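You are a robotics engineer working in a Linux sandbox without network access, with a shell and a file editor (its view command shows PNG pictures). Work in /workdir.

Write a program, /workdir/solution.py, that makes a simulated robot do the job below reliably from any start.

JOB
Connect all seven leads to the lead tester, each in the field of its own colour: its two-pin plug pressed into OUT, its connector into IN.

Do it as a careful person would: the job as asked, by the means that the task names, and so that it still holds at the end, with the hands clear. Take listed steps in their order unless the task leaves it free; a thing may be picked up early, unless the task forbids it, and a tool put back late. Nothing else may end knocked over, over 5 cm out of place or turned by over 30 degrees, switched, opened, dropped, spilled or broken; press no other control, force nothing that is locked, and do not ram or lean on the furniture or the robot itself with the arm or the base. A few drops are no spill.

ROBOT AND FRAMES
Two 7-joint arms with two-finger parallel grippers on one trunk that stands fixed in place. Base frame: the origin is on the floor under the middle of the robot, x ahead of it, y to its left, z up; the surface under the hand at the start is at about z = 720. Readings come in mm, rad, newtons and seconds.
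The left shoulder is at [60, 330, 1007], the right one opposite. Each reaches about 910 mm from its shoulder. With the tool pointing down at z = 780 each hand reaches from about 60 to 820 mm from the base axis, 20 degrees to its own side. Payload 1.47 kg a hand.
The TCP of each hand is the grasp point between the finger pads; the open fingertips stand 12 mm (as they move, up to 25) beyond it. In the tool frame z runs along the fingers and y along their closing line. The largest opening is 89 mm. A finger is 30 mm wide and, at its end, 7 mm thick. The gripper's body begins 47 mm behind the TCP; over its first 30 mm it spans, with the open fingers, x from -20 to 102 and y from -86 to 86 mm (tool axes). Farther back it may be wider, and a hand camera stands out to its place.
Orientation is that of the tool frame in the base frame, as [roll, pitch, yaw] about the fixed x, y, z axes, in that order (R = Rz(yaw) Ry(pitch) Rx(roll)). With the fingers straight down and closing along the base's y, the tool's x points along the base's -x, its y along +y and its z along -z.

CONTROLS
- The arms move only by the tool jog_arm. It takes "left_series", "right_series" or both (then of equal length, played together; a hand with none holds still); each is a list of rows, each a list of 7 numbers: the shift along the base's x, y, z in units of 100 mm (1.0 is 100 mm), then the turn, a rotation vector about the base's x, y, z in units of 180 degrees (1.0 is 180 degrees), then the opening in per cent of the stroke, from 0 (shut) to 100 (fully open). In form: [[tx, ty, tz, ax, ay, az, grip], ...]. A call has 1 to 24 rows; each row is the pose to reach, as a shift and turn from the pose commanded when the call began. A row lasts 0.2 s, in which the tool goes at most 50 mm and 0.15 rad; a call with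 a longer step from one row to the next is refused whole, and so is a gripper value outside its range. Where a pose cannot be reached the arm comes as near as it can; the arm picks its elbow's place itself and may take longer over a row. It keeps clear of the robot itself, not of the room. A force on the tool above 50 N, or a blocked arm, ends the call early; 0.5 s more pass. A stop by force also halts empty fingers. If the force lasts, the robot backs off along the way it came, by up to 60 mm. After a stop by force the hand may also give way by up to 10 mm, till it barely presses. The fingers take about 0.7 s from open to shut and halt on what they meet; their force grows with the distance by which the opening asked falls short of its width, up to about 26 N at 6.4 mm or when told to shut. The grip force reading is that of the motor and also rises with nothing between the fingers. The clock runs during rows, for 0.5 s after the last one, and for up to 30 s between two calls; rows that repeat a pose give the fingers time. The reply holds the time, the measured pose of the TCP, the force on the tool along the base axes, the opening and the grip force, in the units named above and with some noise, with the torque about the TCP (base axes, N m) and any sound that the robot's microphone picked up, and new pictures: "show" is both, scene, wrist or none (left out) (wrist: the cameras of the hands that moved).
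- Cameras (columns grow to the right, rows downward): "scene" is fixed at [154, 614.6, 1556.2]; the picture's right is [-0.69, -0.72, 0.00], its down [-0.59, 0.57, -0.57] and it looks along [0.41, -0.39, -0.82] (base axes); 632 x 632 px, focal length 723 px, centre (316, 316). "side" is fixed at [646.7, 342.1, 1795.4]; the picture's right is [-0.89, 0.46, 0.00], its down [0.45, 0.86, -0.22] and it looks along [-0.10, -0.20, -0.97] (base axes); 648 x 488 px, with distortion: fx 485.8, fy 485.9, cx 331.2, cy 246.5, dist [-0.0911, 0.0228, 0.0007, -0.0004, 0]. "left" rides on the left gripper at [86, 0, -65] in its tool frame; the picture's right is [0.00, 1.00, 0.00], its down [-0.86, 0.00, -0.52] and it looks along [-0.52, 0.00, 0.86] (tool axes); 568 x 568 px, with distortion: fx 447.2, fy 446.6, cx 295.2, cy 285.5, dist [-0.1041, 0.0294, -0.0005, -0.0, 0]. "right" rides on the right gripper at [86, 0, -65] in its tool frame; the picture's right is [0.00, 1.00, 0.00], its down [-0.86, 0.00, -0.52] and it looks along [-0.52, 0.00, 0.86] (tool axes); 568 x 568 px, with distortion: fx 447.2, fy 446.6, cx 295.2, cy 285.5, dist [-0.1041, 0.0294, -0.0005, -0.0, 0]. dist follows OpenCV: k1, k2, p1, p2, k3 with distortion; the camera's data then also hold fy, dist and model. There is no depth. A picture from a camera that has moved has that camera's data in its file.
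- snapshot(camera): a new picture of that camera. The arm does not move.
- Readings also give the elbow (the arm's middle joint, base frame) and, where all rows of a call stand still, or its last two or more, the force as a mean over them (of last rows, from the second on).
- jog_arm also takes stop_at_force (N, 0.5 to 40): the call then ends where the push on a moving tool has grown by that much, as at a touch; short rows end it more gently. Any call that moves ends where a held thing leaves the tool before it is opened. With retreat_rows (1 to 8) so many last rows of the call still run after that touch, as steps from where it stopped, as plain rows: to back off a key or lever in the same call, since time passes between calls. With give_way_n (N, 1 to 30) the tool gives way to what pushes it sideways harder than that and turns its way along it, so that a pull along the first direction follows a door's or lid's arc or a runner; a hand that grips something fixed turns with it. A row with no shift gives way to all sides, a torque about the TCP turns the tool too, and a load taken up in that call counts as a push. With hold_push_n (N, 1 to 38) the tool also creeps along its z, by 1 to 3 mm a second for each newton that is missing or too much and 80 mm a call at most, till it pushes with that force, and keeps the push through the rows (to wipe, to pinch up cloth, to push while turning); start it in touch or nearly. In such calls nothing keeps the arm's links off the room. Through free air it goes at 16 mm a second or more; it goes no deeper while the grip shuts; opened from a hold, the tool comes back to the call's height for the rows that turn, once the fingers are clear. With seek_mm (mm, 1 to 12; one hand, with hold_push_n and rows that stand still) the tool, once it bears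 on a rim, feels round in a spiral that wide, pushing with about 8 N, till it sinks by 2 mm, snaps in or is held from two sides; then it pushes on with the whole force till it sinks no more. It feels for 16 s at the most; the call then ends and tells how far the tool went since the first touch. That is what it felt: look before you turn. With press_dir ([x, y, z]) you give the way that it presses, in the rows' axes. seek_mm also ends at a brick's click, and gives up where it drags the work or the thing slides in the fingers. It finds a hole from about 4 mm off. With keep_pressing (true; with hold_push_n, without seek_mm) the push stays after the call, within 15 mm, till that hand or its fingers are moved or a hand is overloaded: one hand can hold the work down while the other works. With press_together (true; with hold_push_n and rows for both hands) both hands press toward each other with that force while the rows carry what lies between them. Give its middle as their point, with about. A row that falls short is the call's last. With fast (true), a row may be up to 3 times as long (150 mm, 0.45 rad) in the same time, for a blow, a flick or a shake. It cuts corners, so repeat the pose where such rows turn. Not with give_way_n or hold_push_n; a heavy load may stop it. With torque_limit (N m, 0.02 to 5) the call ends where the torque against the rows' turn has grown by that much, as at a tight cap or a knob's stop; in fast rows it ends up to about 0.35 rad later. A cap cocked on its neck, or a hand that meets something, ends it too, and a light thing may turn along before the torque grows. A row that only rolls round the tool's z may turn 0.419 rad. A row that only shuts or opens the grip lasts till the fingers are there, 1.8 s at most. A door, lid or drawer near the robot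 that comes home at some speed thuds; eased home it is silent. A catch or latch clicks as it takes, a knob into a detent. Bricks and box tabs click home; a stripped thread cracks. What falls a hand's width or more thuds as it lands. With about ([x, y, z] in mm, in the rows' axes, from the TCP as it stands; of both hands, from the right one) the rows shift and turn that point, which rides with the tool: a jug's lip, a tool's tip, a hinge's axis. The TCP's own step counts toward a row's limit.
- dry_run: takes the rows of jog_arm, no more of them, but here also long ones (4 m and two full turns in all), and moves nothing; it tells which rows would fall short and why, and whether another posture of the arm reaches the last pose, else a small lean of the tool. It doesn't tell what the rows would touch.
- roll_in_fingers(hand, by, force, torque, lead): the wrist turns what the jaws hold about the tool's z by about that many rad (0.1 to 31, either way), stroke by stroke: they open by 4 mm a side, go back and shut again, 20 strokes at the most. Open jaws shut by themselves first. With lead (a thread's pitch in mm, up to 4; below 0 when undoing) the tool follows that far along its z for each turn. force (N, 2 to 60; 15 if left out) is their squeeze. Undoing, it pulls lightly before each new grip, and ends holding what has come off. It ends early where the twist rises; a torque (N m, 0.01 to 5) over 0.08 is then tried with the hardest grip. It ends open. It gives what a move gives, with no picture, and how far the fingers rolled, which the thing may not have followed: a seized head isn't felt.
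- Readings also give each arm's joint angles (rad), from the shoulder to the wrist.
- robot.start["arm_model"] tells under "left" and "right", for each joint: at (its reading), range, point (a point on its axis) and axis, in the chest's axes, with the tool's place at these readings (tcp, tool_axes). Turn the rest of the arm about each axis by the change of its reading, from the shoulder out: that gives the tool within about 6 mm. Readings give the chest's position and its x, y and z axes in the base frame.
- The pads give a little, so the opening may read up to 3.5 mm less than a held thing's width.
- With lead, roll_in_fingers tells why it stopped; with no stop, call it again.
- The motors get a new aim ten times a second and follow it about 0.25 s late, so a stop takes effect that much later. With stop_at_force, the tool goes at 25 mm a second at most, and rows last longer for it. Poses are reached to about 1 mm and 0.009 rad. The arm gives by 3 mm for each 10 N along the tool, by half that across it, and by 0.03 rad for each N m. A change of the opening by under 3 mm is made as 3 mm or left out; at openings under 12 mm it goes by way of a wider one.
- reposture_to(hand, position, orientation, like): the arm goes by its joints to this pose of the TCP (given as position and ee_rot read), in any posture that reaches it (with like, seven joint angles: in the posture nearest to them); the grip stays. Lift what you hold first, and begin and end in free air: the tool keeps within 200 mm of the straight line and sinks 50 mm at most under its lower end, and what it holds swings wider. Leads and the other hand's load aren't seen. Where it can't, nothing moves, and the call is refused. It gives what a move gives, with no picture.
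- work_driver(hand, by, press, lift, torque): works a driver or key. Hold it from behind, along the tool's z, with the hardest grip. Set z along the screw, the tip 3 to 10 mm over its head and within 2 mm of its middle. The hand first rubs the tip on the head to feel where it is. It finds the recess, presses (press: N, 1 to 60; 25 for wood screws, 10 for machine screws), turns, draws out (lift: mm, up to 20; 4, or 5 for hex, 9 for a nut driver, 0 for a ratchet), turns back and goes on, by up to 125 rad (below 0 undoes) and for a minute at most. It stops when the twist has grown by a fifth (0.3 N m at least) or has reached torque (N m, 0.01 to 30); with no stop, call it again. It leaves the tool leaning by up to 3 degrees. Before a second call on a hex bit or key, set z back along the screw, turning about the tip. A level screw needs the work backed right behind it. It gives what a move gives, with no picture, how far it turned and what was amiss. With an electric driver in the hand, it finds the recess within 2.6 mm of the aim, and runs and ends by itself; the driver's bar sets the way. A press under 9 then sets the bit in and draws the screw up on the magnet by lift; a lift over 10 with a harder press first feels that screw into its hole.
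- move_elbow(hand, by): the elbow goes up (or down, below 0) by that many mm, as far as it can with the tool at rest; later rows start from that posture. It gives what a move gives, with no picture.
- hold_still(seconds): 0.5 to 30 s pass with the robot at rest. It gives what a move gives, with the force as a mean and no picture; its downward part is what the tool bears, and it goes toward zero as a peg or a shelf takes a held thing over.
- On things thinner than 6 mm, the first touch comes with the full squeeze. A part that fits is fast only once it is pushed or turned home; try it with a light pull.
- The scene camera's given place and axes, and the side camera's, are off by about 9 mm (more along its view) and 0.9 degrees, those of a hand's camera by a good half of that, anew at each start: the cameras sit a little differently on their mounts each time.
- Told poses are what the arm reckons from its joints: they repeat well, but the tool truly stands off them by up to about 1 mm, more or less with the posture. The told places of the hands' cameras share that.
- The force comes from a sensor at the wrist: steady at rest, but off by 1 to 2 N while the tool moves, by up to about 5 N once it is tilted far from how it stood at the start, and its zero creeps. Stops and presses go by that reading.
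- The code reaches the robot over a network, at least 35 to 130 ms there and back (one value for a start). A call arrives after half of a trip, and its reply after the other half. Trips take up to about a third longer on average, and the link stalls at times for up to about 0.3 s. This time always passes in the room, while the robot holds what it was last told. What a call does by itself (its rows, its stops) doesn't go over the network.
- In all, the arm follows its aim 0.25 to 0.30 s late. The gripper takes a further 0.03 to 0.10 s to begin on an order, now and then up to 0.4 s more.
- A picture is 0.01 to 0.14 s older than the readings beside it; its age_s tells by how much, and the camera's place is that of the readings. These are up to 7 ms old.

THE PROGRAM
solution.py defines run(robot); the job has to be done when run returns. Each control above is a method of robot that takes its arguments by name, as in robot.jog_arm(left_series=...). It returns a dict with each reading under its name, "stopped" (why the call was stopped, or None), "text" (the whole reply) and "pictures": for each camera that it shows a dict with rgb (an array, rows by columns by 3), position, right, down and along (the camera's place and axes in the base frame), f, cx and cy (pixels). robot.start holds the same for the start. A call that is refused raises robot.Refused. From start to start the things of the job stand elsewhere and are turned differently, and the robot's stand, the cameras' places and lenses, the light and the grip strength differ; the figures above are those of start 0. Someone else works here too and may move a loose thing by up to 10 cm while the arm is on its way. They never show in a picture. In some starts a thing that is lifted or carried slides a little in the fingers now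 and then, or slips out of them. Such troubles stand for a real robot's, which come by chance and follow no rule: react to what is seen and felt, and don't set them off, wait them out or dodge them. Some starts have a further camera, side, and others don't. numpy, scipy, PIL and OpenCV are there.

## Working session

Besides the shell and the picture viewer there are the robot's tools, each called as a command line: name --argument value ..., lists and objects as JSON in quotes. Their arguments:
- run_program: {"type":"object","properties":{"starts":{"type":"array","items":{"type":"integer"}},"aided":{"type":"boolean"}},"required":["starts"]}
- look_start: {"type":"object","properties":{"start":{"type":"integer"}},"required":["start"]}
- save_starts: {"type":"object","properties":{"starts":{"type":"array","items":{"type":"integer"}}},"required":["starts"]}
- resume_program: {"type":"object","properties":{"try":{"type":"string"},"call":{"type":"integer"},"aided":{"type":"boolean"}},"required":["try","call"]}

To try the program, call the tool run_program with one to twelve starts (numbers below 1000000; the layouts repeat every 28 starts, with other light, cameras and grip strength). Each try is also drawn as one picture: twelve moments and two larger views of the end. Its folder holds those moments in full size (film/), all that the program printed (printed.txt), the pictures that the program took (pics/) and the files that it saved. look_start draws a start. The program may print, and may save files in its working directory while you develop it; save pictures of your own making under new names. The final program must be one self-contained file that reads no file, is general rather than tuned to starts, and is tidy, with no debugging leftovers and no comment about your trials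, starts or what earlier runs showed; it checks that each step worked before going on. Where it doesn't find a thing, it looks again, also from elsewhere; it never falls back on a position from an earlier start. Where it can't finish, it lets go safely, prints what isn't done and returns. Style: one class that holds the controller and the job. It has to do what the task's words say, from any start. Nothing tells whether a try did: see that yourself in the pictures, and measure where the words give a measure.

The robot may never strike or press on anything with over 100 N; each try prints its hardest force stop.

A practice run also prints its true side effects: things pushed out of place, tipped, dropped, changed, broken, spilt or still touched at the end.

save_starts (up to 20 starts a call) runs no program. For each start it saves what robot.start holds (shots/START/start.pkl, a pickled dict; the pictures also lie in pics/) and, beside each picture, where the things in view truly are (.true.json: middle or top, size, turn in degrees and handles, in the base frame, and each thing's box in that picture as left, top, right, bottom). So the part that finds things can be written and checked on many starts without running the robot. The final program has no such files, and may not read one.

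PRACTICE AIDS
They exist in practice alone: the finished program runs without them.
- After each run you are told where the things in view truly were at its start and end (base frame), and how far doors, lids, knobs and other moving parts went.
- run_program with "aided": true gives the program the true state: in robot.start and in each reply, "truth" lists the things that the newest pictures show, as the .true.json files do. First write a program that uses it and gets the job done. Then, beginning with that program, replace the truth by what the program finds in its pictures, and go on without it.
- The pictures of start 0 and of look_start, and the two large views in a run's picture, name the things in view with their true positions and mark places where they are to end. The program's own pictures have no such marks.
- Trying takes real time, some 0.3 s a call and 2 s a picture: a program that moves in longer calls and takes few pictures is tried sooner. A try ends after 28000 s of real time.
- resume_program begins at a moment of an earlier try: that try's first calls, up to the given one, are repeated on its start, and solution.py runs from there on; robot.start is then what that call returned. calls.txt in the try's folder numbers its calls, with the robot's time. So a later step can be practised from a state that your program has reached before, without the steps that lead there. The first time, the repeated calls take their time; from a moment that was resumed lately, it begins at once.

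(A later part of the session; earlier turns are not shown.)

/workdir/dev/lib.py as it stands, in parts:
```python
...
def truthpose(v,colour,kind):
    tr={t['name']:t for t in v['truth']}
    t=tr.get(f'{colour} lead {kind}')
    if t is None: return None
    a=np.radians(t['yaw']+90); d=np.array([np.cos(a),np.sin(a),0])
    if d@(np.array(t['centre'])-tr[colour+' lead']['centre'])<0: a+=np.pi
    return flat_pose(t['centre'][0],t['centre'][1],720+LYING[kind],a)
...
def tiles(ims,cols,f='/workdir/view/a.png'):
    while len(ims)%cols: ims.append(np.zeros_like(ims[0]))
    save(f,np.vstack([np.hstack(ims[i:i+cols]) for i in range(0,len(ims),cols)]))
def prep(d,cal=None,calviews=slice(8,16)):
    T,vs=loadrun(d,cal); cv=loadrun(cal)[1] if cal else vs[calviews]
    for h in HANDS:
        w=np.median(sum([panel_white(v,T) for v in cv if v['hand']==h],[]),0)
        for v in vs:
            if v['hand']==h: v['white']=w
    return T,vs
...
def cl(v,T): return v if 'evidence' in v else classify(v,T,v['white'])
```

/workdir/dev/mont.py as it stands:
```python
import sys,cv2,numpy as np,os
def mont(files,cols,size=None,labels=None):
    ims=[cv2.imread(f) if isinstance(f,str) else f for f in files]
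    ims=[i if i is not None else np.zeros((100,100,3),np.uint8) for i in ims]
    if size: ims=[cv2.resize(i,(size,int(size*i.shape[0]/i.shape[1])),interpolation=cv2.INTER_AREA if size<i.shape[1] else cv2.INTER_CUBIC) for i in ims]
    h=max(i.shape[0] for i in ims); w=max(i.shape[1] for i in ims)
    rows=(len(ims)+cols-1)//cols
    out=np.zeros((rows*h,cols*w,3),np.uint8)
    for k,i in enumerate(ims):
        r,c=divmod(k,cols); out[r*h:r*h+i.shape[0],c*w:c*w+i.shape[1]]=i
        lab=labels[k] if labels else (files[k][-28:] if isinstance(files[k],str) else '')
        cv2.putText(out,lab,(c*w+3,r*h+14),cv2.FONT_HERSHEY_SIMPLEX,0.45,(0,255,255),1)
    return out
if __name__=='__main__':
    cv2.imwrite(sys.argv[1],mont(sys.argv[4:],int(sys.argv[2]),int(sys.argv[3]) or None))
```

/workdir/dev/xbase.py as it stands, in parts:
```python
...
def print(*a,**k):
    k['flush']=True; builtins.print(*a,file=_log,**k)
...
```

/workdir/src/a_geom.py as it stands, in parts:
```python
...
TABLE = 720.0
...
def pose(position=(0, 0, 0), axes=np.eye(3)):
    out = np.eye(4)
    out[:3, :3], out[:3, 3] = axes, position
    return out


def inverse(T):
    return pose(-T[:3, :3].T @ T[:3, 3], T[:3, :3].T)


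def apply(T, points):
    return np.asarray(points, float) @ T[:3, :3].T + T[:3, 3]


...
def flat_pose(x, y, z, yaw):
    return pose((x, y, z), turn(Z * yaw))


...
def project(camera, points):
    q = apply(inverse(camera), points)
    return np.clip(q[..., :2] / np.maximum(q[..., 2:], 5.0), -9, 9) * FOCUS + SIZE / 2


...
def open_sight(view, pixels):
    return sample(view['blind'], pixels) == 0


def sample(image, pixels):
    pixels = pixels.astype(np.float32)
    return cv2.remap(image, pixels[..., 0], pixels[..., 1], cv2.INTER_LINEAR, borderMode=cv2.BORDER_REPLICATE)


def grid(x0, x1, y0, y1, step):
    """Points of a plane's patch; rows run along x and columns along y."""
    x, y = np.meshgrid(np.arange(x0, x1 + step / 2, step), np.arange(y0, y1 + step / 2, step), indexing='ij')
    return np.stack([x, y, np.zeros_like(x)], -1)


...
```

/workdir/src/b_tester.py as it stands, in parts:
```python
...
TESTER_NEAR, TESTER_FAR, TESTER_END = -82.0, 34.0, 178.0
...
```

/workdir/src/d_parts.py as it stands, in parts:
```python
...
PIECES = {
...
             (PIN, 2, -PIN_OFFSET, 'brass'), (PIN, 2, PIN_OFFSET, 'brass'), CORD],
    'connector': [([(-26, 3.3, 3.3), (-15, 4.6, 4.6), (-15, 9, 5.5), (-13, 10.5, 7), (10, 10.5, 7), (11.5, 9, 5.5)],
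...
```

```bash
cd /workdir && cat > src/f_room.py <<'E'


# ---------------------------------------------------------------- the room
# An obstacle is a block: (pose of its middle, half sizes).

def block(frame, x0, x1, y0, y1, z0, z1):
    low, high = np.array([(x0, y0, z0), (x1, y1, z1)], float)
    return frame @ pose((low + high) / 2), (high - low) / 2


def packed(blocks):
    return np.array([inverse(frame)[:3] for frame, _ in blocks]), np.array([half for _, half in blocks])


def clearance(balls, obstacles):
    """The least distance between balls and packed blocks; below 0 where they cut."""
    frames, halves = obstacles
    beyond = np.abs(frames[:, :, :3] @ balls[:, :3].T + frames[:, :, 3:]) - halves[..., None]
    return (np.sqrt((np.maximum(beyond, 0) ** 2).sum(1)) + np.minimum(beyond.max(1), 0) - balls[:, 3]).min()


def walls(left):
    """The table, the wall on its left, the shelf over its far side and the robot's trunk."""
    return [block(np.eye(4), *sides) for sides in (
        (180, 1500, -1500, 1500, 0, TABLE), (-500, 1500, left, 1500, 0, 2500),
        (700, 1500, -1500, 1500, 1340, 2500), (-200, 130, -230, 230, 0, 1500))]


def map_table(views, tester, parts, step=5.0):
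    """The table's near edge, its left edge, and blocks round the other things that stand on it."""
    plane = grid(100, 1150, -800, 900, step) + Z * TABLE
    bare, seen = np.zeros((2,) + plane.shape[:2], bool)
    for view in views:
        pixels = project(view['pose'], plane)
        shown = open_sight(view, pixels) & (sample(view['depth'], pixels) > 9000)
        bare |= shown & (sample(view['bare'].astype(np.uint8), pixels) > 0)
        seen |= shown
    _, pieces, stats, _ = cv2.connectedComponentsWithStats(cv2.erode(bare.astype(np.uint8), np.ones((3, 3))), connectivity=4)
    x, y = plane[pieces == 1 + np.argmax(stats[1:, 4])][:, :2].T
    near, far, left = np.percentile(x, 0.2), np.percentile(x, 99.8), np.percentile(y[x > 350], 99.7)
    other = seen & ~bare & (plane[..., 0] > near + 20) & (plane[..., 0] < far - 20) & (plane[..., 1] < left - 20)
    local = apply(inverse(tester), plane)
    other &= (np.abs(local[..., 0] + 24) > 90) | (np.abs(local[..., 1]) > TESTER_END + 30)
    for part in parts:
        other &= np.linalg.norm(plane - part[:3, 3], axis=-1) > 45
    other = cv2.morphologyEx(other.astype(np.uint8), cv2.MORPH_OPEN, np.ones((4, 4)))
    things = []
    for outline in cv2.findContours(other, cv2.RETR_EXTERNAL, cv2.CHAIN_APPROX_SIMPLE)[0]:
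        points = plane[outline[:, 0, 1], outline[:, 0, 0], :2].astype(np.float32)
        middle, sides, degrees = cv2.minAreaRect(points)
        a, b = np.array(sides) / 2 + 8
        things.append(block(flat_pose(*middle, TABLE, np.radians(degrees)), -a, a, -b, b, 0, min(20 + 1.4 * min(a, b), 220)))
    return near, left, things
E
cat > dev/q2.py <<'E'
import sys; sys.path.insert(0,'dev')
from lib import *
ims=[]
for s in (5,8,11,13,26,27):
    T,vs=prep(f'runs/008_start{s}'); vs=[cl(v,T) for v in vs[:8]]
    parts=[truthpose(vs[0],c,k) for c in ('black','red','white','blue','brown') for k in PIECES]
    near,left,things=map_table(vs,T,parts); print(s,near,left,[(f[:2,3].round(),(2*h).round()) for f,h in things])
    plane=grid(100,1150,-800,900,2.2)+Z*TABLE; im=np.zeros(plane.shape,np.uint8); best=np.full(plane.shape[:2],1e9)
    for v in vs:
        px=project(v['pose'],plane); d=np.linalg.norm(plane-v['pose'][:3,3],axis=-1); ok=open_sight(v,px)&(d<best); im[ok]=sample(v['rgb'],px)[ok]; best[ok]=d[ok]
    to=lambda p:np.round((p[...,[1,0]]-(-800,100))/2.2).astype(np.int32)
    for f,h in things: cv2.polylines(im,[to(apply(f,np.array([(1,1,0),(1,-1,0),(-1,-1,0),(-1,1,0)])*h))],True,(255,0,0))
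    cv2.polylines(im,[to(np.array([(near,-800),(near,left),(1150,left)]))],False,(255,255,0))
    ims.append(im[::-1,::-1])
tiles(ims,2)
E
python3 dev/q2.py
```

```text
5 230.0 665.0 [(array([ 840., -140.]), array([46., 36., 45.])), (array([ 790., -160.]), array([46., 46., 52.])), (array([ 858., -678.]), array([261., 211., 168.])), (array([ 718., -492.]), array([51., 51., 56.])), (array([ 718., -558.]), array([51., 51., 56.])), (array([ 712., -432.]), array([41., 51., 49.])), (array([ 712., -618.]), array([51., 51., 56.])), (array([668., 395.]), array([56., 41., 49.])), (array([612., 398.]), array([51., 41., 49.])), (array([ 598., -508.]), array([151., 151., 126.])), (array([ 570., -708.]), array([ 96., 201.,  87.]))]
8 230.0 615.0 [(array([ 858., -705.]), array([206., 211., 164.])), (array([ 765., -240.]), array([46., 46., 52.])), (array([ 725., -212.]), array([51., 56., 56.])), (array([ 720., -548.]), array([51., 56., 56.])), (array([ 718., -612.]), array([51., 51., 56.])), (array([ 712., -485.]), array([46., 51., 52.])), (array([ 712., -670.]), array([56., 51., 56.])), (array([682., 310.]), array([56., 41., 49.])), (array([628., 312.]), array([51., 41., 49.])), (array([ 592., -690.]), array([56., 51., 56.])), (array([ 597., -562.]), array([151., 161., 126.])), (array([ 550., -750.]), array([116.,  56.,  59.]))]
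11 230.0 620.0 [(array([1005., -692.]), array([91., 36., 45.])), (array([1060.,    2.]), array([ 156., 1211.,  129.])), (array([ 782., -225.]), array([46., 41., 49.])), (array([ 858., -702.]), array([211., 201., 161.])), (array([768., 212.]), array([51., 41., 49.])), (array([ 730., -235.]), array([46., 46., 52.])), (array([ 720., -608.]), array([51., 46., 52.])), (array([708., 220.]), array([36., 31., 42.])), (array([ 721., -546.]), array([44., 69., 51.])), (array([ 712., -485.]), array([46., 51., 52.])), (array([ 712., -670.]), array([56., 51., 56.])), (array([ 595., -692.]), array([61., 56., 59.])), (array([ 597., -560.]), array([156., 151., 126.])), (array([ 546., -766.]), array([87., 44., 51.]))]
13 225.0 665.0 [(array([ 818., -148.]), array([41., 41., 49.])), (array([ 858., -678.]), array([261., 211., 168.])), (array([ 762., -165.]), array([46., 51., 52.])), (array([ 718., -498.]), array([51., 51., 56.])), (array([ 718., -558.]), array([51., 51., 56.])), (array([ 712., -435.]), array([46., 51., 52.])), (array([ 712., -620.]), array([56., 51., 56.])), (array([668., 365.]), array([56., 41., 49.])), (array([615., 362.]), array([41., 46., 49.])), (array([ 598., -510.]), array([156., 151., 126.])), (array([ 575., -710.]), array([196., 106.,  94.]))]
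26 230.0 575.0 [(array([ 855., -730.]), array([156., 206., 129.])), (array([ 762., -160.]), array([36., 31., 42.])), (array([ 718., -138.]), array([41., 41., 49.])), (array([ 719., -599.]), array([44., 69., 51.])), (array([ 718., -660.]), array([56., 51., 56.])), (array([ 712., -538.]), array([51., 51., 56.])), (array([ 712., -722.]), array([61., 51., 56.])), (array([610., 240.]), array([36., 36., 45.])), (array([ 597., -612.]), array([161., 151., 126.])), (array([ 550., -770.]), array([76., 56., 59.]))]
27 230.0 875.0 [(array([ 998., -698.]), array([111.,  31.,  42.])), (array([788., 290.]), array([46., 41., 49.])), (array([ 778., -125.]), array([36., 31., 42.])), (array([ 865., -705.]), array([206., 226., 164.])), (array([732., 270.]), array([46., 31., 42.])), (array([ 728., -112.]), array([51., 41., 49.])), (array([ 720., -552.]), array([41., 69., 49.])), (array([ 718., -612.]), array([51., 51., 56.])), (array([ 712., -488.]), array([51., 51., 56.])), (array([ 712., -675.]), array([56., 51., 56.])), (array([ 592., -682.]), array([41., 41., 49.])), (array([983., 167.]), array([ 492., 1411.,  220.])), (array([ 598., -562.]), array([161., 151., 126.])), (array([ 542., -772.]), array([71., 41., 49.])), (array([496., 681.]), array([203.,  94.,  86.]))]
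```

View /workdir/view/a.png

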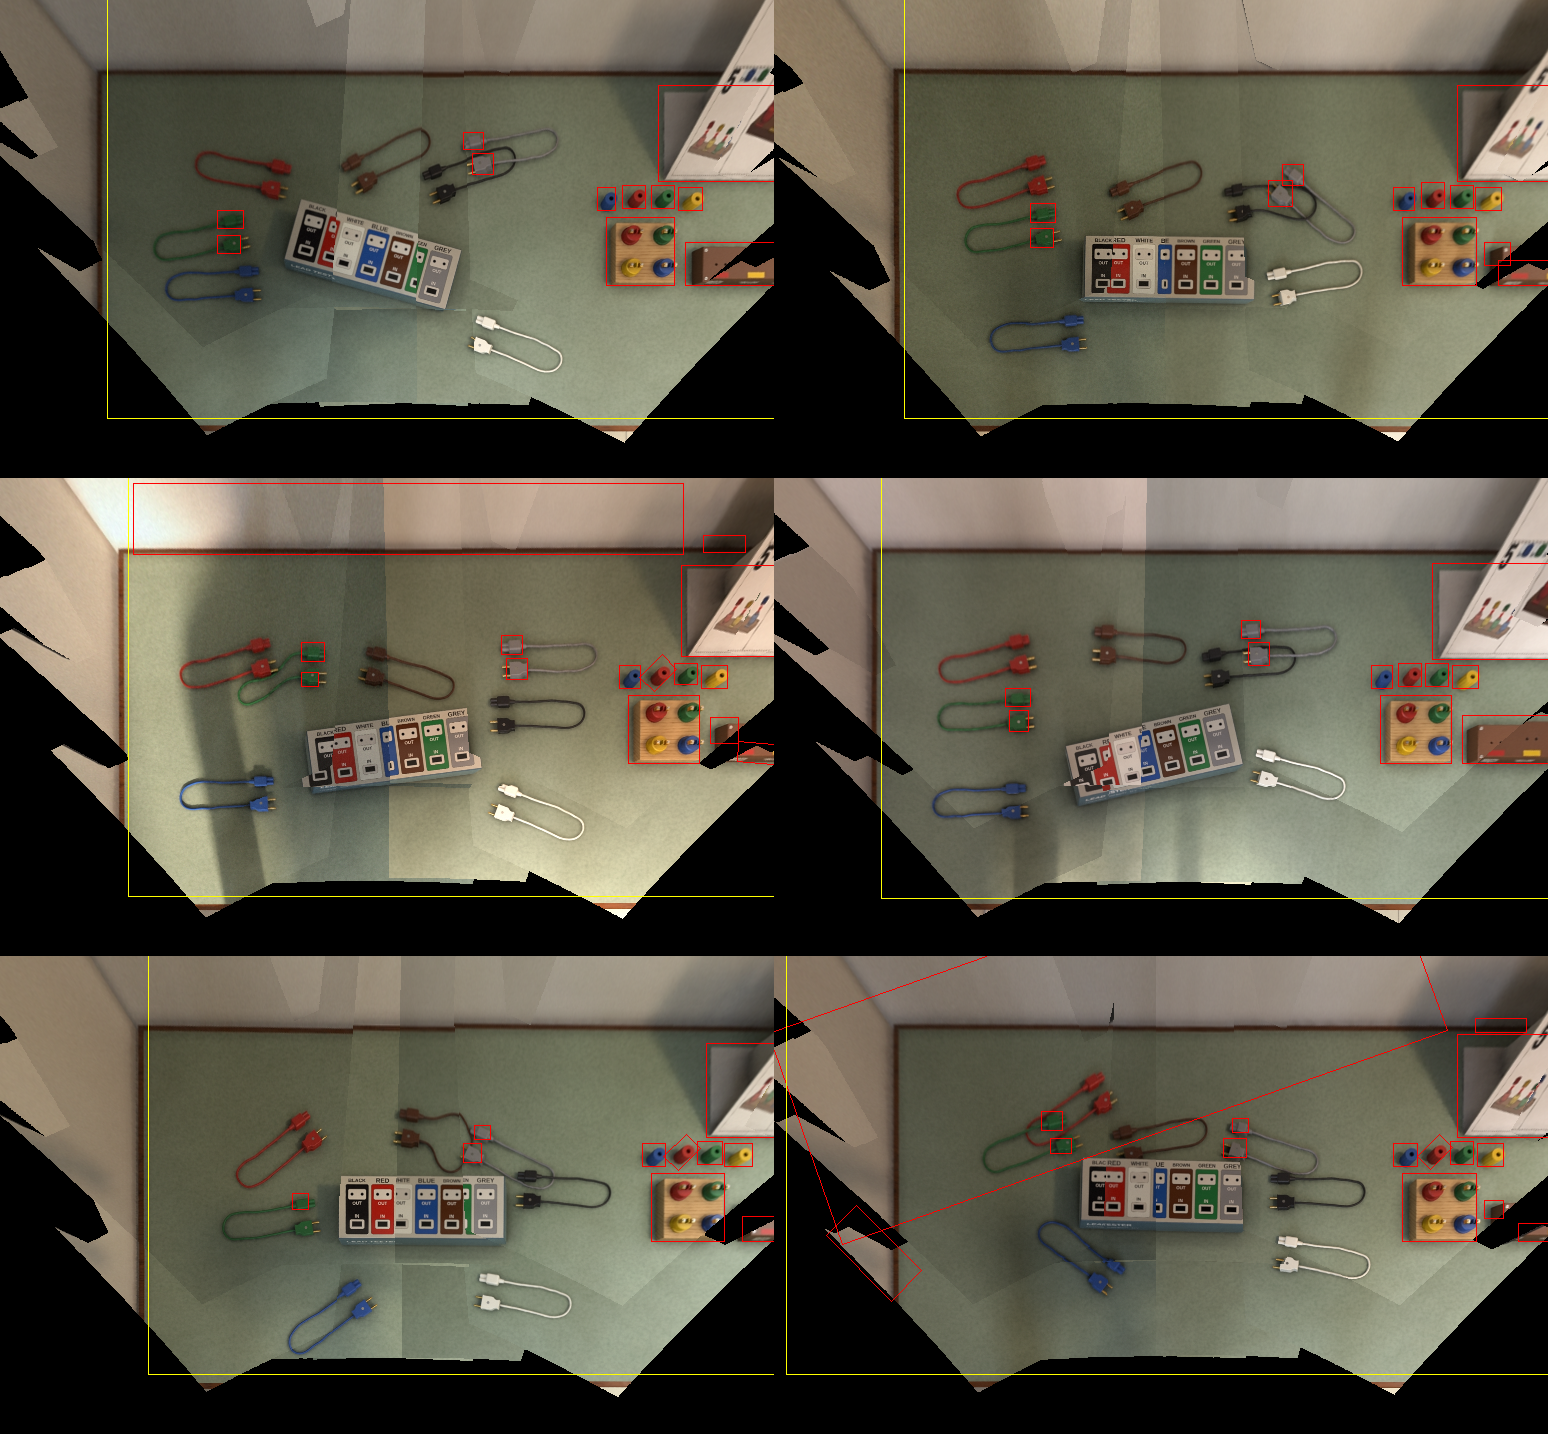

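```bash
cd /workdir; wc -l src/*.py dev/*.py; cat src/a_geom.py src/a_hand.py
```

```text
  134 src/a_geom.py
   55 src/a_hand.py
  147 src/b_tester.py
   64 src/c_arm.py
   54 src/d_parts.py
  201 src/e_see.py
   53 src/f_room.py
   47 dev/base.py
   29 dev/cam.py
   15 dev/e1.py
   23 dev/e2.py
    2 dev/e3.py
   15 dev/e4.py
   11 dev/e5.py
   33 dev/e6.py
   20 dev/e7.py
   18 dev/e8.py
   68 dev/lib.py
   20 dev/m1.py
   23 dev/m2.py
   12 dev/m3.py
   15 dev/mont.py
   10 dev/overview.py
   10 dev/p1.py
    8 dev/p2.py
   32 dev/p3.py
    7 dev/p4.py
   13 dev/p5.py
   14 dev/p6.py
   13 dev/p7.py
   14 dev/q1.py
   15 dev/q2.py
   15 dev/t1.py
   27 dev/t2.py
   32 dev/t3.py
   12 dev/vw.py
   92 dev/xbase.py
 1373 total
import functools
import itertools

import numpy as np
import cv2
from scipy.optimize import least_squares
from scipy.spatial.transform import Rotation

X, Y, Z = np.eye(3)
HANDS = ('left', 'right')
DOWN = np.diag([-1.0, 1.0, -1.0])
TABLE = 720.0


# ---------------------------------------------------------------- geometry
# A pose is a 4 x 4 matrix in mm.

def turn(vector):
    return cv2.Rodrigues(np.asarray(vector, float))[0]


def turn_vector(matrix):
    return Rotation.from_matrix(matrix[:3, :3]).as_rotvec()


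def pose(position=(0, 0, 0), axes=np.eye(3)):
    out = np.eye(4)
    out[:3, :3], out[:3, 3] = axes, position
    return out


def inverse(T):
    return pose(-T[:3, :3].T @ T[:3, 3], T[:3, :3].T)


def apply(T, points):
    return np.asarray(points, float) @ T[:3, :3].T + T[:3, 3]


def shifted(T, by):
    return pose(T[:3, 3] + by, T[:3, :3])


def small_move(six):
    return pose(six[:3], turn(six[3:6]))


def flat_pose(x, y, z, yaw):
    return pose((x, y, z), turn(Z * yaw))


def yaw_of(T):
    return np.arctan2(T[1, 0], T[0, 0])


def unit(vector):
    return vector / max(np.linalg.norm(vector), 1e-9)


def distance(A, B):
    """How far two poses are apart: mm and rad."""
    return np.linalg.norm(A[:3, 3] - B[:3, 3]), np.linalg.norm(turn_vector(A @ inverse(B)))


# ---------------------------------------------------------------- cameras
# A view is a dict: a hand camera's picture freed of distortion, the camera's pose as told and as calibrated,
# and the mask of the pixels that are blind (outside the picture or on the fingers).

SIZE, FOCUS = 640, 447.0
LENS = np.array([[FOCUS, 0, SIZE / 2], [0, FOCUS, SIZE / 2], [0, 0, 1]])
RAYS = (np.stack([*np.meshgrid(np.arange(SIZE), np.arange(SIZE)), np.ones((SIZE, SIZE))], -1)
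        @ np.linalg.inv(LENS).T).astype(np.float32)
CAMERA = np.array([86.0, 0.0, -65.0])


def make_view(picture, hand, tool, gap, mount):
    u, _, vt = np.linalg.svd(np.array([picture[k] for k in ('right', 'down', 'along')], float).T)
    lens = np.array([[picture['f'], 0, picture['cx']], [0, picture.get('fy', picture['f']), picture['cy']], [0, 0, 1]])
    places = cv2.initUndistortRectifyMap(lens, np.array(picture.get('dist', np.zeros(5)), float), None, LENS,
                                         (SIZE, SIZE), cv2.CV_32FC2)[0]
    rgb = np.ascontiguousarray(picture['rgb'])
    view = {'rgb': cv2.remap(rgb, places, None, cv2.INTER_CUBIC, borderMode=cv2.BORDER_REPLICATE),
            'outside': ((places < 1) | (places > np.array(rgb.shape[1::-1]) - 2)).any(-1),
            'told': pose(picture['position'], u @ vt), 'hand': hand, 'tool': tool, 'gap': gap}
    return mounted(view, mount)


def mounted(view, mount):
    """Sets the camera's pose, and what follows from it, for a correction of its mount."""
    view['pose'] = view['told'] @ mount
    fingers = covered(view, *(apply(view['tool'], block) for block in finger_blocks(view['gap'])))
    view['blind'] = cv2.dilate(fingers, np.ones((11, 11), np.uint8)) | view['outside']
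    view['blind'][[0, -1]] = view['blind'][:, [0, -1]] = 1
    return view


def project(camera, points):
    q = apply(inverse(camera), points)
    return np.clip(q[..., :2] / np.maximum(q[..., 2:], 5.0), -9, 9) * FOCUS + SIZE / 2


def covered(view, *bodies):
    """Mask of the pixels that show these convex bodies (each a set of points in the base frame)."""
    mask = np.zeros((SIZE, SIZE), np.uint8)
    for points in bodies:
        cv2.fillConvexPoly(mask, cv2.convexHull(np.round(project(view['pose'], points)).astype(np.int32)), 1)
    return mask


def open_sight(view, pixels):
    return sample(view['blind'], pixels) == 0


def sample(image, pixels):
    pixels = pixels.astype(np.float32)
    return cv2.remap(image, pixels[..., 0], pixels[..., 1], cv2.INTER_LINEAR, borderMode=cv2.BORDER_REPLICATE)


def grid(x0, x1, y0, y1, step):
    """Points of a plane's patch; rows run along x and columns along y."""
    x, y = np.meshgrid(np.arange(x0, x1 + step / 2, step), np.arange(y0, y1 + step / 2, step), indexing='ij')
    return np.stack([x, y, np.zeros_like(x)], -1)


def peak(score):
    """Place (row, column; between the cells) and height of a map's maximum."""
    at = np.array(np.unravel_index(np.argmax(score), score.shape))
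    fine = at.astype(float)
    for axis, step in enumerate(np.eye(2, dtype=int)):
        if 0 < at[axis] < score.shape[axis] - 1:
            a, b, c = score[tuple(at - step)], score[tuple(at)], score[tuple(at + step)]
            fine[axis] += 0.5 * (a - c) / min(a - 2 * b + c, -1e-9)
    return fine, float(score[tuple(at)])


# ---------------------------------------------------------------- the hand

def tip_length(gap):
    """How far the fingertips stand beyond the TCP at an opening."""
    return 12.0 + np.sqrt(55.0 ** 2 - (gap / 2 - 9.0) ** 2) - 42.0


def box_corners(x0, x1, y0, y1, z0, z1):
    return np.array([(x, y, z) for x in (x0, x1) for y in (y0, y1) for z in (z0, z1)], float)


def finger_blocks(gap):
    """Convex blocks (tool frame) that hold the fingers and their links."""
    tip, half = tip_length(gap), gap / 2
    blocks = [box_corners(-15, 15, half, half + 7, tip - 45, tip),
              box_corners(-13, 13, half, half + 14, tip - 50, tip - 14),
              np.vstack([box_corners(-14, 14, half, half + 22, tip - 50, tip - 36),
                         box_corners(-14, 14, half, half + 42, tip - 66, tip - 56)])]
    return blocks + [block * (1, -1, 1) for block in blocks]


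def box_edges(x0, x1, y0, y1, z0, z1, step):
    """Points along the edges of a box."""
    corners = box_corners(x0, x1, y0, y1, z0, z1)
    return np.unique(np.vstack([np.linspace(a, b, int(np.abs(a - b).max() / step) + 2)
                                for a in corners for b in corners if (a < b).sum() == 1 and (a == b).sum() == 2]), axis=0)


@functools.lru_cache(None)
def hand_balls(gap):
    """Balls (x, y, z, radius; tool frame) that outline the hand at an opening, with a margin."""
    tip, half = tip_length(gap), gap / 2
    finger = [(box_edges(-15, 15, half, half + 7, tip - 14, tip, 11), 0),
              (box_edges(-13, 13, half, half + 14, tip - 36, tip - 14, 14), 1),
              (box_edges(-14, 14, half + 10, half + 22, tip - 48, tip - 36, 30), 2),
              (box_edges(-14, 14, 30, 53 + 0.75 * half + 4, tip - 72, tip - 58, 20), 3)]
    pieces = finger + [(points * (1, -1, 1), radius) for points, radius in finger] + [
        (box_edges(-20, 20, -52, 52, -75, -47, 22), 4), (box_edges(-38, 38, -45, 45, -185, -85, 35), 5),
        (box_edges(-55, -30, -25, 25, -118, -78, 26), 4), (box_edges(66, 108, -16, 16, -100, -60, 22), 6)]
    return np.vstack([np.c_[points, np.full(len(points), radius)] for points, radius in pieces])


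def facing(heading, lean=0.0):
    """Tool axes with the camera on the side of a heading and the fingers leaning that way."""
    return turn(Z * (heading - np.pi)) @ DOWN @ turn(Y * lean)


def looking_at(place, direction, reach, heading):
    """Tool pose whose camera sees a place along a direction, from reach mm away and clear of the fingers."""
    line = np.array([-np.sin(0.38), 0.0, np.cos(0.38)])
    axes = facing(heading)
    axis = np.cross(axes @ line, direction)
    axes = turn(unit(axis) * np.arcsin(np.linalg.norm(axis))) @ axes
    return pose(place - direction * reach - axes @ CAMERA, axes)
```

```bash
cd /workdir; cat src/b_tester.py src/c_arm.py src/d_parts.py
```

```text
# ---------------------------------------------------------------- the tester
# Its frame lies on its top at the middle field's OUT: x away from the IN row, y along the row.

FIELDS = ('grey', 'green', 'brown', 'blue', 'white', 'red', 'black')
FIELD_PAINT = {'grey': (150, 150, 152), 'green': (50, 135, 70), 'brown': (110, 62, 42), 'blue': (50, 95, 180),
               'white': (235, 235, 230), 'red': (195, 45, 42), 'black': (42, 42, 45)}
PITCH = 48.0
IN_ROW = -56.0
PIN_OFFSET = 9.5
TESTER_HEIGHT = 55.0
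TESTER_NEAR, TESTER_FAR, TESTER_END = -82.0, 34.0, 178.0


def socket_place(colour, kind):
    return np.array([0.0 if kind == 'plug' else IN_ROW, PITCH * (FIELDS.index(colour) - 3), 0.0])


def opening_places():
    """Middles of the 21 openings: per field the two holes of OUT, then IN."""
    return np.array([socket_place(colour, kind) + side * PIN_OFFSET * Y for colour in FIELDS
                     for kind, side in (('plug', -1), ('plug', 1), ('connector', 0))])


OPENINGS = opening_places()


def panel_picture(points):
    """Colours of the tester's top at points of its frame."""
    x, y = points[..., 0], points[..., 1]
    index = np.clip(np.round(y / PITCH) + 3, 0, 6).astype(int)
    side = np.abs(y - PITCH * (index - 3))
    out = np.full(x.shape + (3,), 205.0, np.float32)
    field = (side < 21.5) & (x > -75) & (x < 18.5)
    out[field] = np.array([FIELD_PAINT[c] for c in FIELDS])[index[field]]
    out[((side < 17) & (np.abs(x) < 10)) | ((side < 14) & (np.abs(x - IN_ROW) < 9))] = 215
    out[(np.hypot(side - PIN_OFFSET, x) < 2.65) | ((side < 9) & (np.abs(x - IN_ROW) < 4.75))] = 30
    return out


def contrast(rgb):
    """Brightness and two colour differences, on a logarithmic scale."""
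    r, g, b = np.moveaxis(np.log(rgb.astype(np.float32) + 12), -1, 0)
    return np.stack([(r + g + b) / 3, r - g, b - (r + g) / 2], -1)


def find_tester(views, step=3.0):
    """Rough pose of the tester and how well its panel matches (up to 1)."""
    plane = grid(250, 980, -480, 640, step) + Z * (TABLE + TESTER_HEIGHT)
    top, weight = np.zeros(plane.shape, np.float32), np.zeros(plane.shape[:2], np.float32)
    for view in views:
        pixels = project(view['pose'], plane)
        seen = open_sight(view, pixels) / np.linalg.norm(plane - view['pose'][:3, 3], axis=-1).astype(np.float32)
        better = seen > weight
        top[better] = sample(contrast(cv2.GaussianBlur(view['rgb'], (0, 0), 1.2)), pixels)[better]
        weight = np.maximum(weight, seen)
    top[weight == 0] = np.median(top[weight > 0], axis=0)
    top -= cv2.GaussianBlur(top, (0, 0), 30 / step)
    patch = grid(-150, 150, -201, 201, step)
    middle = X * (TESTER_NEAR + TESTER_FAR) / 2
    best = (-1.0, None)
    for yaw in np.radians(np.arange(-40, 41, 2.0)):
        local = patch @ turn(Z * yaw) + middle
        mask = ((np.abs(local[..., 0] - middle[0]) < 54) & (np.abs(local[..., 1]) < 174)).astype(np.float32)
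        model = cv2.GaussianBlur(contrast(panel_picture(local)), (0, 0), 0.6)
        model = (model - model[mask > 0].mean(0)) * mask[..., None]
        power = cv2.matchTemplate((top ** 2).sum(-1), mask, cv2.TM_CCORR)
        score = cv2.matchTemplate(top, model, cv2.TM_CCORR) / np.sqrt((power + 20) * (model ** 2).sum())
        at, height = peak(score)
        if height > best[0]:
            place = plane[0, 0] - patch[0, 0] + np.append(at * step, 0)
            best = (height, pose(place, turn(Z * yaw)) @ pose(-middle))
    return best[1], best[0]


def opening_template(half_x, half_y, step, is_pocket):
    fine = grid(-half_x - step * 0.375, half_x + step * 0.375, -half_y - step * 0.375, half_y + step * 0.375, step / 4)
    x, y = fine[..., 0], fine[..., 1]
    dark = (np.abs(x) < 4.75) & (np.abs(y) < 9) if is_pocket else np.hypot(x, y) < 2.65
    return cv2.GaussianBlur(cv2.resize(1 - dark.astype(np.float32), None, fx=0.25, fy=0.25,
                                       interpolation=cv2.INTER_AREA), (0, 0), 0.5 / step)


def see_openings(view, tester, reach):
    """Indices and pixels of the openings that show unhidden within reach (mm) of where they are expected."""
    step = 0.25
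    grey = cv2.cvtColor(view['rgb'], cv2.COLOR_RGB2GRAY).astype(np.float32)
    found = {}
    for is_pocket, half_x, half_y in ((False, 5.5, 5.5), (True, 7.5, 12.0)):
        template = opening_template(half_x, half_y, step, is_pocket)
        patch = grid(-half_x - reach, half_x + reach, -half_y - reach, half_y + reach, step)
        for index, place in enumerate(OPENINGS):
            if (index % 3 == 2) != is_pocket:
                continue
            corners = project(view['pose'], apply(tester, place + grid(-6, 6, -6, 6, 12)))
            if not open_sight(view, corners).all():
                continue
            image = sample(grey, project(view['pose'], apply(tester, place + patch)))
            at, height = peak(cv2.matchTemplate(image, template, cv2.TM_CCOEFF_NORMED))
            offset = np.append(at * step - reach, 0)
            if height > 0.85 and np.abs(offset).max() < reach - step:
                found[index] = project(view['pose'], apply(tester, place + offset))
    order = sorted(found)
    return np.array(order, int), np.array([found[k] for k in order]).reshape(-1, 2)


def fit_tester(view, tester, indices, pixels, freedom):
    """The tester's pose that explains the seen openings; freedom: how far each of its 6 values may stray."""
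    def misfit(six):
        moved = tester @ small_move(six * freedom)
        return np.append((project(view['pose'], apply(moved, OPENINGS[indices])) - pixels).ravel() / 0.3, six)
    fit = least_squares(misfit, np.zeros(6), loss='soft_l1')
    errors = np.linalg.norm(fit.fun[:-6].reshape(-1, 2), axis=1) * 0.3
    return tester @ small_move(fit.x * freedom), errors


def track_tester(view, tester, reach=8.0):
    """The tester's pose in one view and the openings that agree with it, or None."""
    for reach, freedom in ((reach, (9, 9, 2, 0.005, 0.005, 0.04)), (2.5, (3, 3, 3, 0.01, 0.01, 0.02))):
        indices, pixels = see_openings(view, tester, reach)
        if len(indices) < 3:
            return None
        tester, errors = fit_tester(view, tester, indices, pixels, np.array(freedom))
    good = errors < 1.5
    return (tester, indices[good], pixels[good]) if good.sum() >= 3 else None


def calibrate(sightings, tester):
    """Fit the cameras' mounts and the tester's pose to sightings: (view, indices, pixels)."""
    mount_spread = np.array([5, 5, 5, 0.01, 0.01, 0.01])
    arm_spread = np.array([0.4, 0.4, 0.4, 0.001, 0.001, 0.001])

    def unpack(values):
        found = flat_pose(*(tester[:2, 3] + values[:2]), TABLE + TESTER_HEIGHT + values[2] * 3,
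                          yaw_of(tester) + values[3] * 0.01)
        return found, {hand: small_move(values[4 + 6 * k:10 + 6 * k] * mount_spread) for k, hand in enumerate(HANDS)}

    def misfit(values):
        found, mounts = unpack(values)
        out = [values[2:3], values[4:]]
        for (view, indices, pixels), stray in zip(sightings, values[16:].reshape(-1, 6)):
            camera = view['told'] @ mounts[view['hand']] @ small_move(stray * arm_spread)
            out.append((project(camera, apply(found, OPENINGS[indices])) - pixels).ravel() / 0.3)
        return np.concatenate(out)

    return unpack(least_squares(misfit, np.zeros(16 + 6 * len(sightings)), loss='soft_l1', f_scale=2.0).x)


# ---------------------------------------------------------------- the arms

def arm_chain(start, hand):
    """The arm's joints and tool in the base frame, at the joint readings 'at'."""
    model = start['arm_model'][hand]
    chest = pose(start['chest position'], np.array(start['chest axes'], float).T)
    axes = np.array([unit(chest[:3, :3] @ a) for a in np.array(model['axis'], float)])
    cross = np.array([np.cross(np.eye(3), a) for a in axes])
    return {'at': np.array(model['at']), 'range': np.array(model['range']), 'axes': axes,
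            'cross': cross, 'square': cross @ cross, 'points': apply(chest, model['point']),
            'tool': chest @ pose(model['tcp'], np.array(model['tool_axes'], float).T)}


def arm_at(chain, joints):
    """Tool pose, and a point on and the direction of each joint's axis."""
    change = (joints - chain['at'])[:, None, None]
    turns = np.eye(3) + np.sin(change) * chain['cross'] + (1 - np.cos(change)) * chain['square']
    R, t, points, axes = np.eye(3), np.zeros(3), [], []
    for point, axis, own in zip(chain['points'], chain['axes'], turns):
        points.append(R @ point + t)
        axes.append(R @ axis)
        R = R @ own
        t = points[-1] - R @ point
    return pose(t, R) @ chain['tool'], np.array(points), np.array(axes)


def follow(chain, joints, goal):
    """Joints after the arm has followed its aim to a nearby pose, the tool's pose, and the joints' places."""
    low, high = chain['range'].T
    at, points, axes = arm_at(chain, joints)
    for _ in range(3):
        error = np.append((goal[:3, 3] - at[:3, 3]) / 1000, cv2.Rodrigues(goal[:3, :3] @ at[:3, :3].T)[0])
        if error @ error < 1e-7:
            break
        lever = (at[:3, 3] - points) / 1000
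        jacobian = np.hstack([axes[:, [1, 2, 0]] * lever[:, [2, 0, 1]] - axes[:, [2, 0, 1]] * lever[:, [1, 2, 0]], axes]).T
        for _ in range(2):
            change = jacobian.T @ np.linalg.solve(jacobian @ jacobian.T + 2e-4 * np.eye(6), error)
            beyond = (joints + change < low) | (joints + change > high)
            if not beyond.any():
                break
            jacobian = jacobian * ~beyond
        joints = np.clip(joints + change, low, high)
        at, points, axes = arm_at(chain, joints)
    return joints, at, points


def steps(start, targets, step=45.0, swing=0.14):
    """Poses along straight lines from the start through the targets, at most step mm and swing rad apart."""
    path = []
    for target in targets:
        shift, rotation = target[:3, 3] - start[:3, 3], turn_vector(target @ inverse(start))
        count = int(np.ceil(max(np.linalg.norm(shift) / step, np.linalg.norm(rotation) / swing, 0.5)))
        path += [pose(start[:3, 3] + shift * k / count, turn(rotation * k / count) @ start[:3, :3])
                 for k in range(1, count + 1)]
        start = target
    return path


def link_balls(points):
    """Balls (x, y, z, radius) that hold the arm's links, from the places of its joints."""
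    chain = np.c_[points[[0, 2, 3, 4, 6]], (75, 70, 70, 60, 55)]
    return np.vstack([np.linspace(a, b, count) for a, b, count in zip(chain, chain[1:], (5, 1, 7, 2))])


# ---------------------------------------------------------------- the ends of a lead
# A part's frame: x toward its tip, y along its width. Each piece of it is a tube of sections
# (x, half width, half thickness) with a squareness, a sideways offset and a material.

PIN = [(9.5, 2, 2), (25.5, 2, 2), (27, 1, 1)]
BARREL = [(11.5, 4, 4), (26, 4, 4)]
CORD = ([(-42, 2.2, 2.2), (-27, 2.2, 2.2)], 2, 0, 'plastic')
PIECES = {
    'plug': [([(-27, 9.6, 7.5), (-23, 8.8, 7.5), (-18.5, 8.9, 7.5), (-11.5, 13.4, 7.5), (9.5, 14, 7.5)], 12, 0, 'plastic'),
             (PIN, 2, -PIN_OFFSET, 'brass'), (PIN, 2, PIN_OFFSET, 'brass'), CORD],
    'connector': [([(-26, 3.3, 3.3), (-15, 4.6, 4.6), (-15, 9, 5.5), (-13, 10.5, 7), (10, 10.5, 7), (11.5, 9, 5.5)],
                   5, 0, 'plastic'), (BARREL, 2, -4, 'plastic'), (BARREL, 2, 4, 'plastic'), CORD]}
TIP = {'plug': 27.0, 'connector': 26.0}
WIDTH = {'plug': 28.0, 'connector': 21.0}
LYING = {'plug': 7.5, 'connector': 7.0}


def even_points(line, step):
    """A polyline resampled in even steps of at most step."""
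    along = np.append(0, np.cumsum(np.linalg.norm(np.diff(line, axis=0), axis=1)))
    at = np.linspace(0, along[-1], max(int(np.ceil(along[-1] / step)), 4) + 1)
    return np.stack([np.interp(at, along, column) for column in np.transpose(line)], 1)


def tube(sections, squareness, offset, step):
    """Middles and outward area vectors of the facets of a closed tube."""
    sections = np.array([(sections[0][0], 0, 0), *sections, (sections[-1][0], 0, 0)], float)
    angle = np.linspace(0, 2 * np.pi, 97)
    ring = np.stack([np.cos(angle), np.sin(angle)], 1)
    size = sections[:, 1:].max(0)
    ring = even_points(size * ring / np.linalg.norm(ring, squareness, axis=1, keepdims=True), step) / size
    profile = np.vstack([even_points(part, step)[k:] for k, part in ((0, sections[:2]), (1, sections[1:-1]),
                                                                     (1, sections[-2:]))])
    mesh = np.concatenate([np.repeat(profile[:, None, :1], len(ring), 1), profile[:, None, 1:] * ring], -1)
    a, b, c, d = mesh[:-1, :-1], mesh[:-1, 1:], mesh[1:, 1:], mesh[1:, :-1]
    return ((a + b + c + d) / 4 + Y * offset).reshape(-1, 3), np.cross(c - a, d - b).reshape(-1, 3) / 2


def part_skin(kind, step):
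    """Facets of a part: middles, area vectors, and whether each is of brass."""
    tubes = [tube(sections, squareness, offset, step) for sections, squareness, offset, _ in PIECES[kind]]
    brass = [np.full(len(points), piece[3] == 'brass') for (points, _), piece in zip(tubes, PIECES[kind])]
    return np.vstack([t[0] for t in tubes]), np.vstack([t[1] for t in tubes]), np.concatenate(brass)


SKINS = {kind: (part_skin(kind, 4.5), part_skin(kind, 2.0)) for kind in PIECES}
BLOCKS = {kind: [tube(*piece[:3], 3.0)[0] for piece in pieces] for kind, pieces in PIECES.items()}


def part_blocks(kind, part):
    """The pieces of a part at a pose, each as a set of points in the base frame."""
    return [apply(part, points) for points in BLOCKS[kind]]
```

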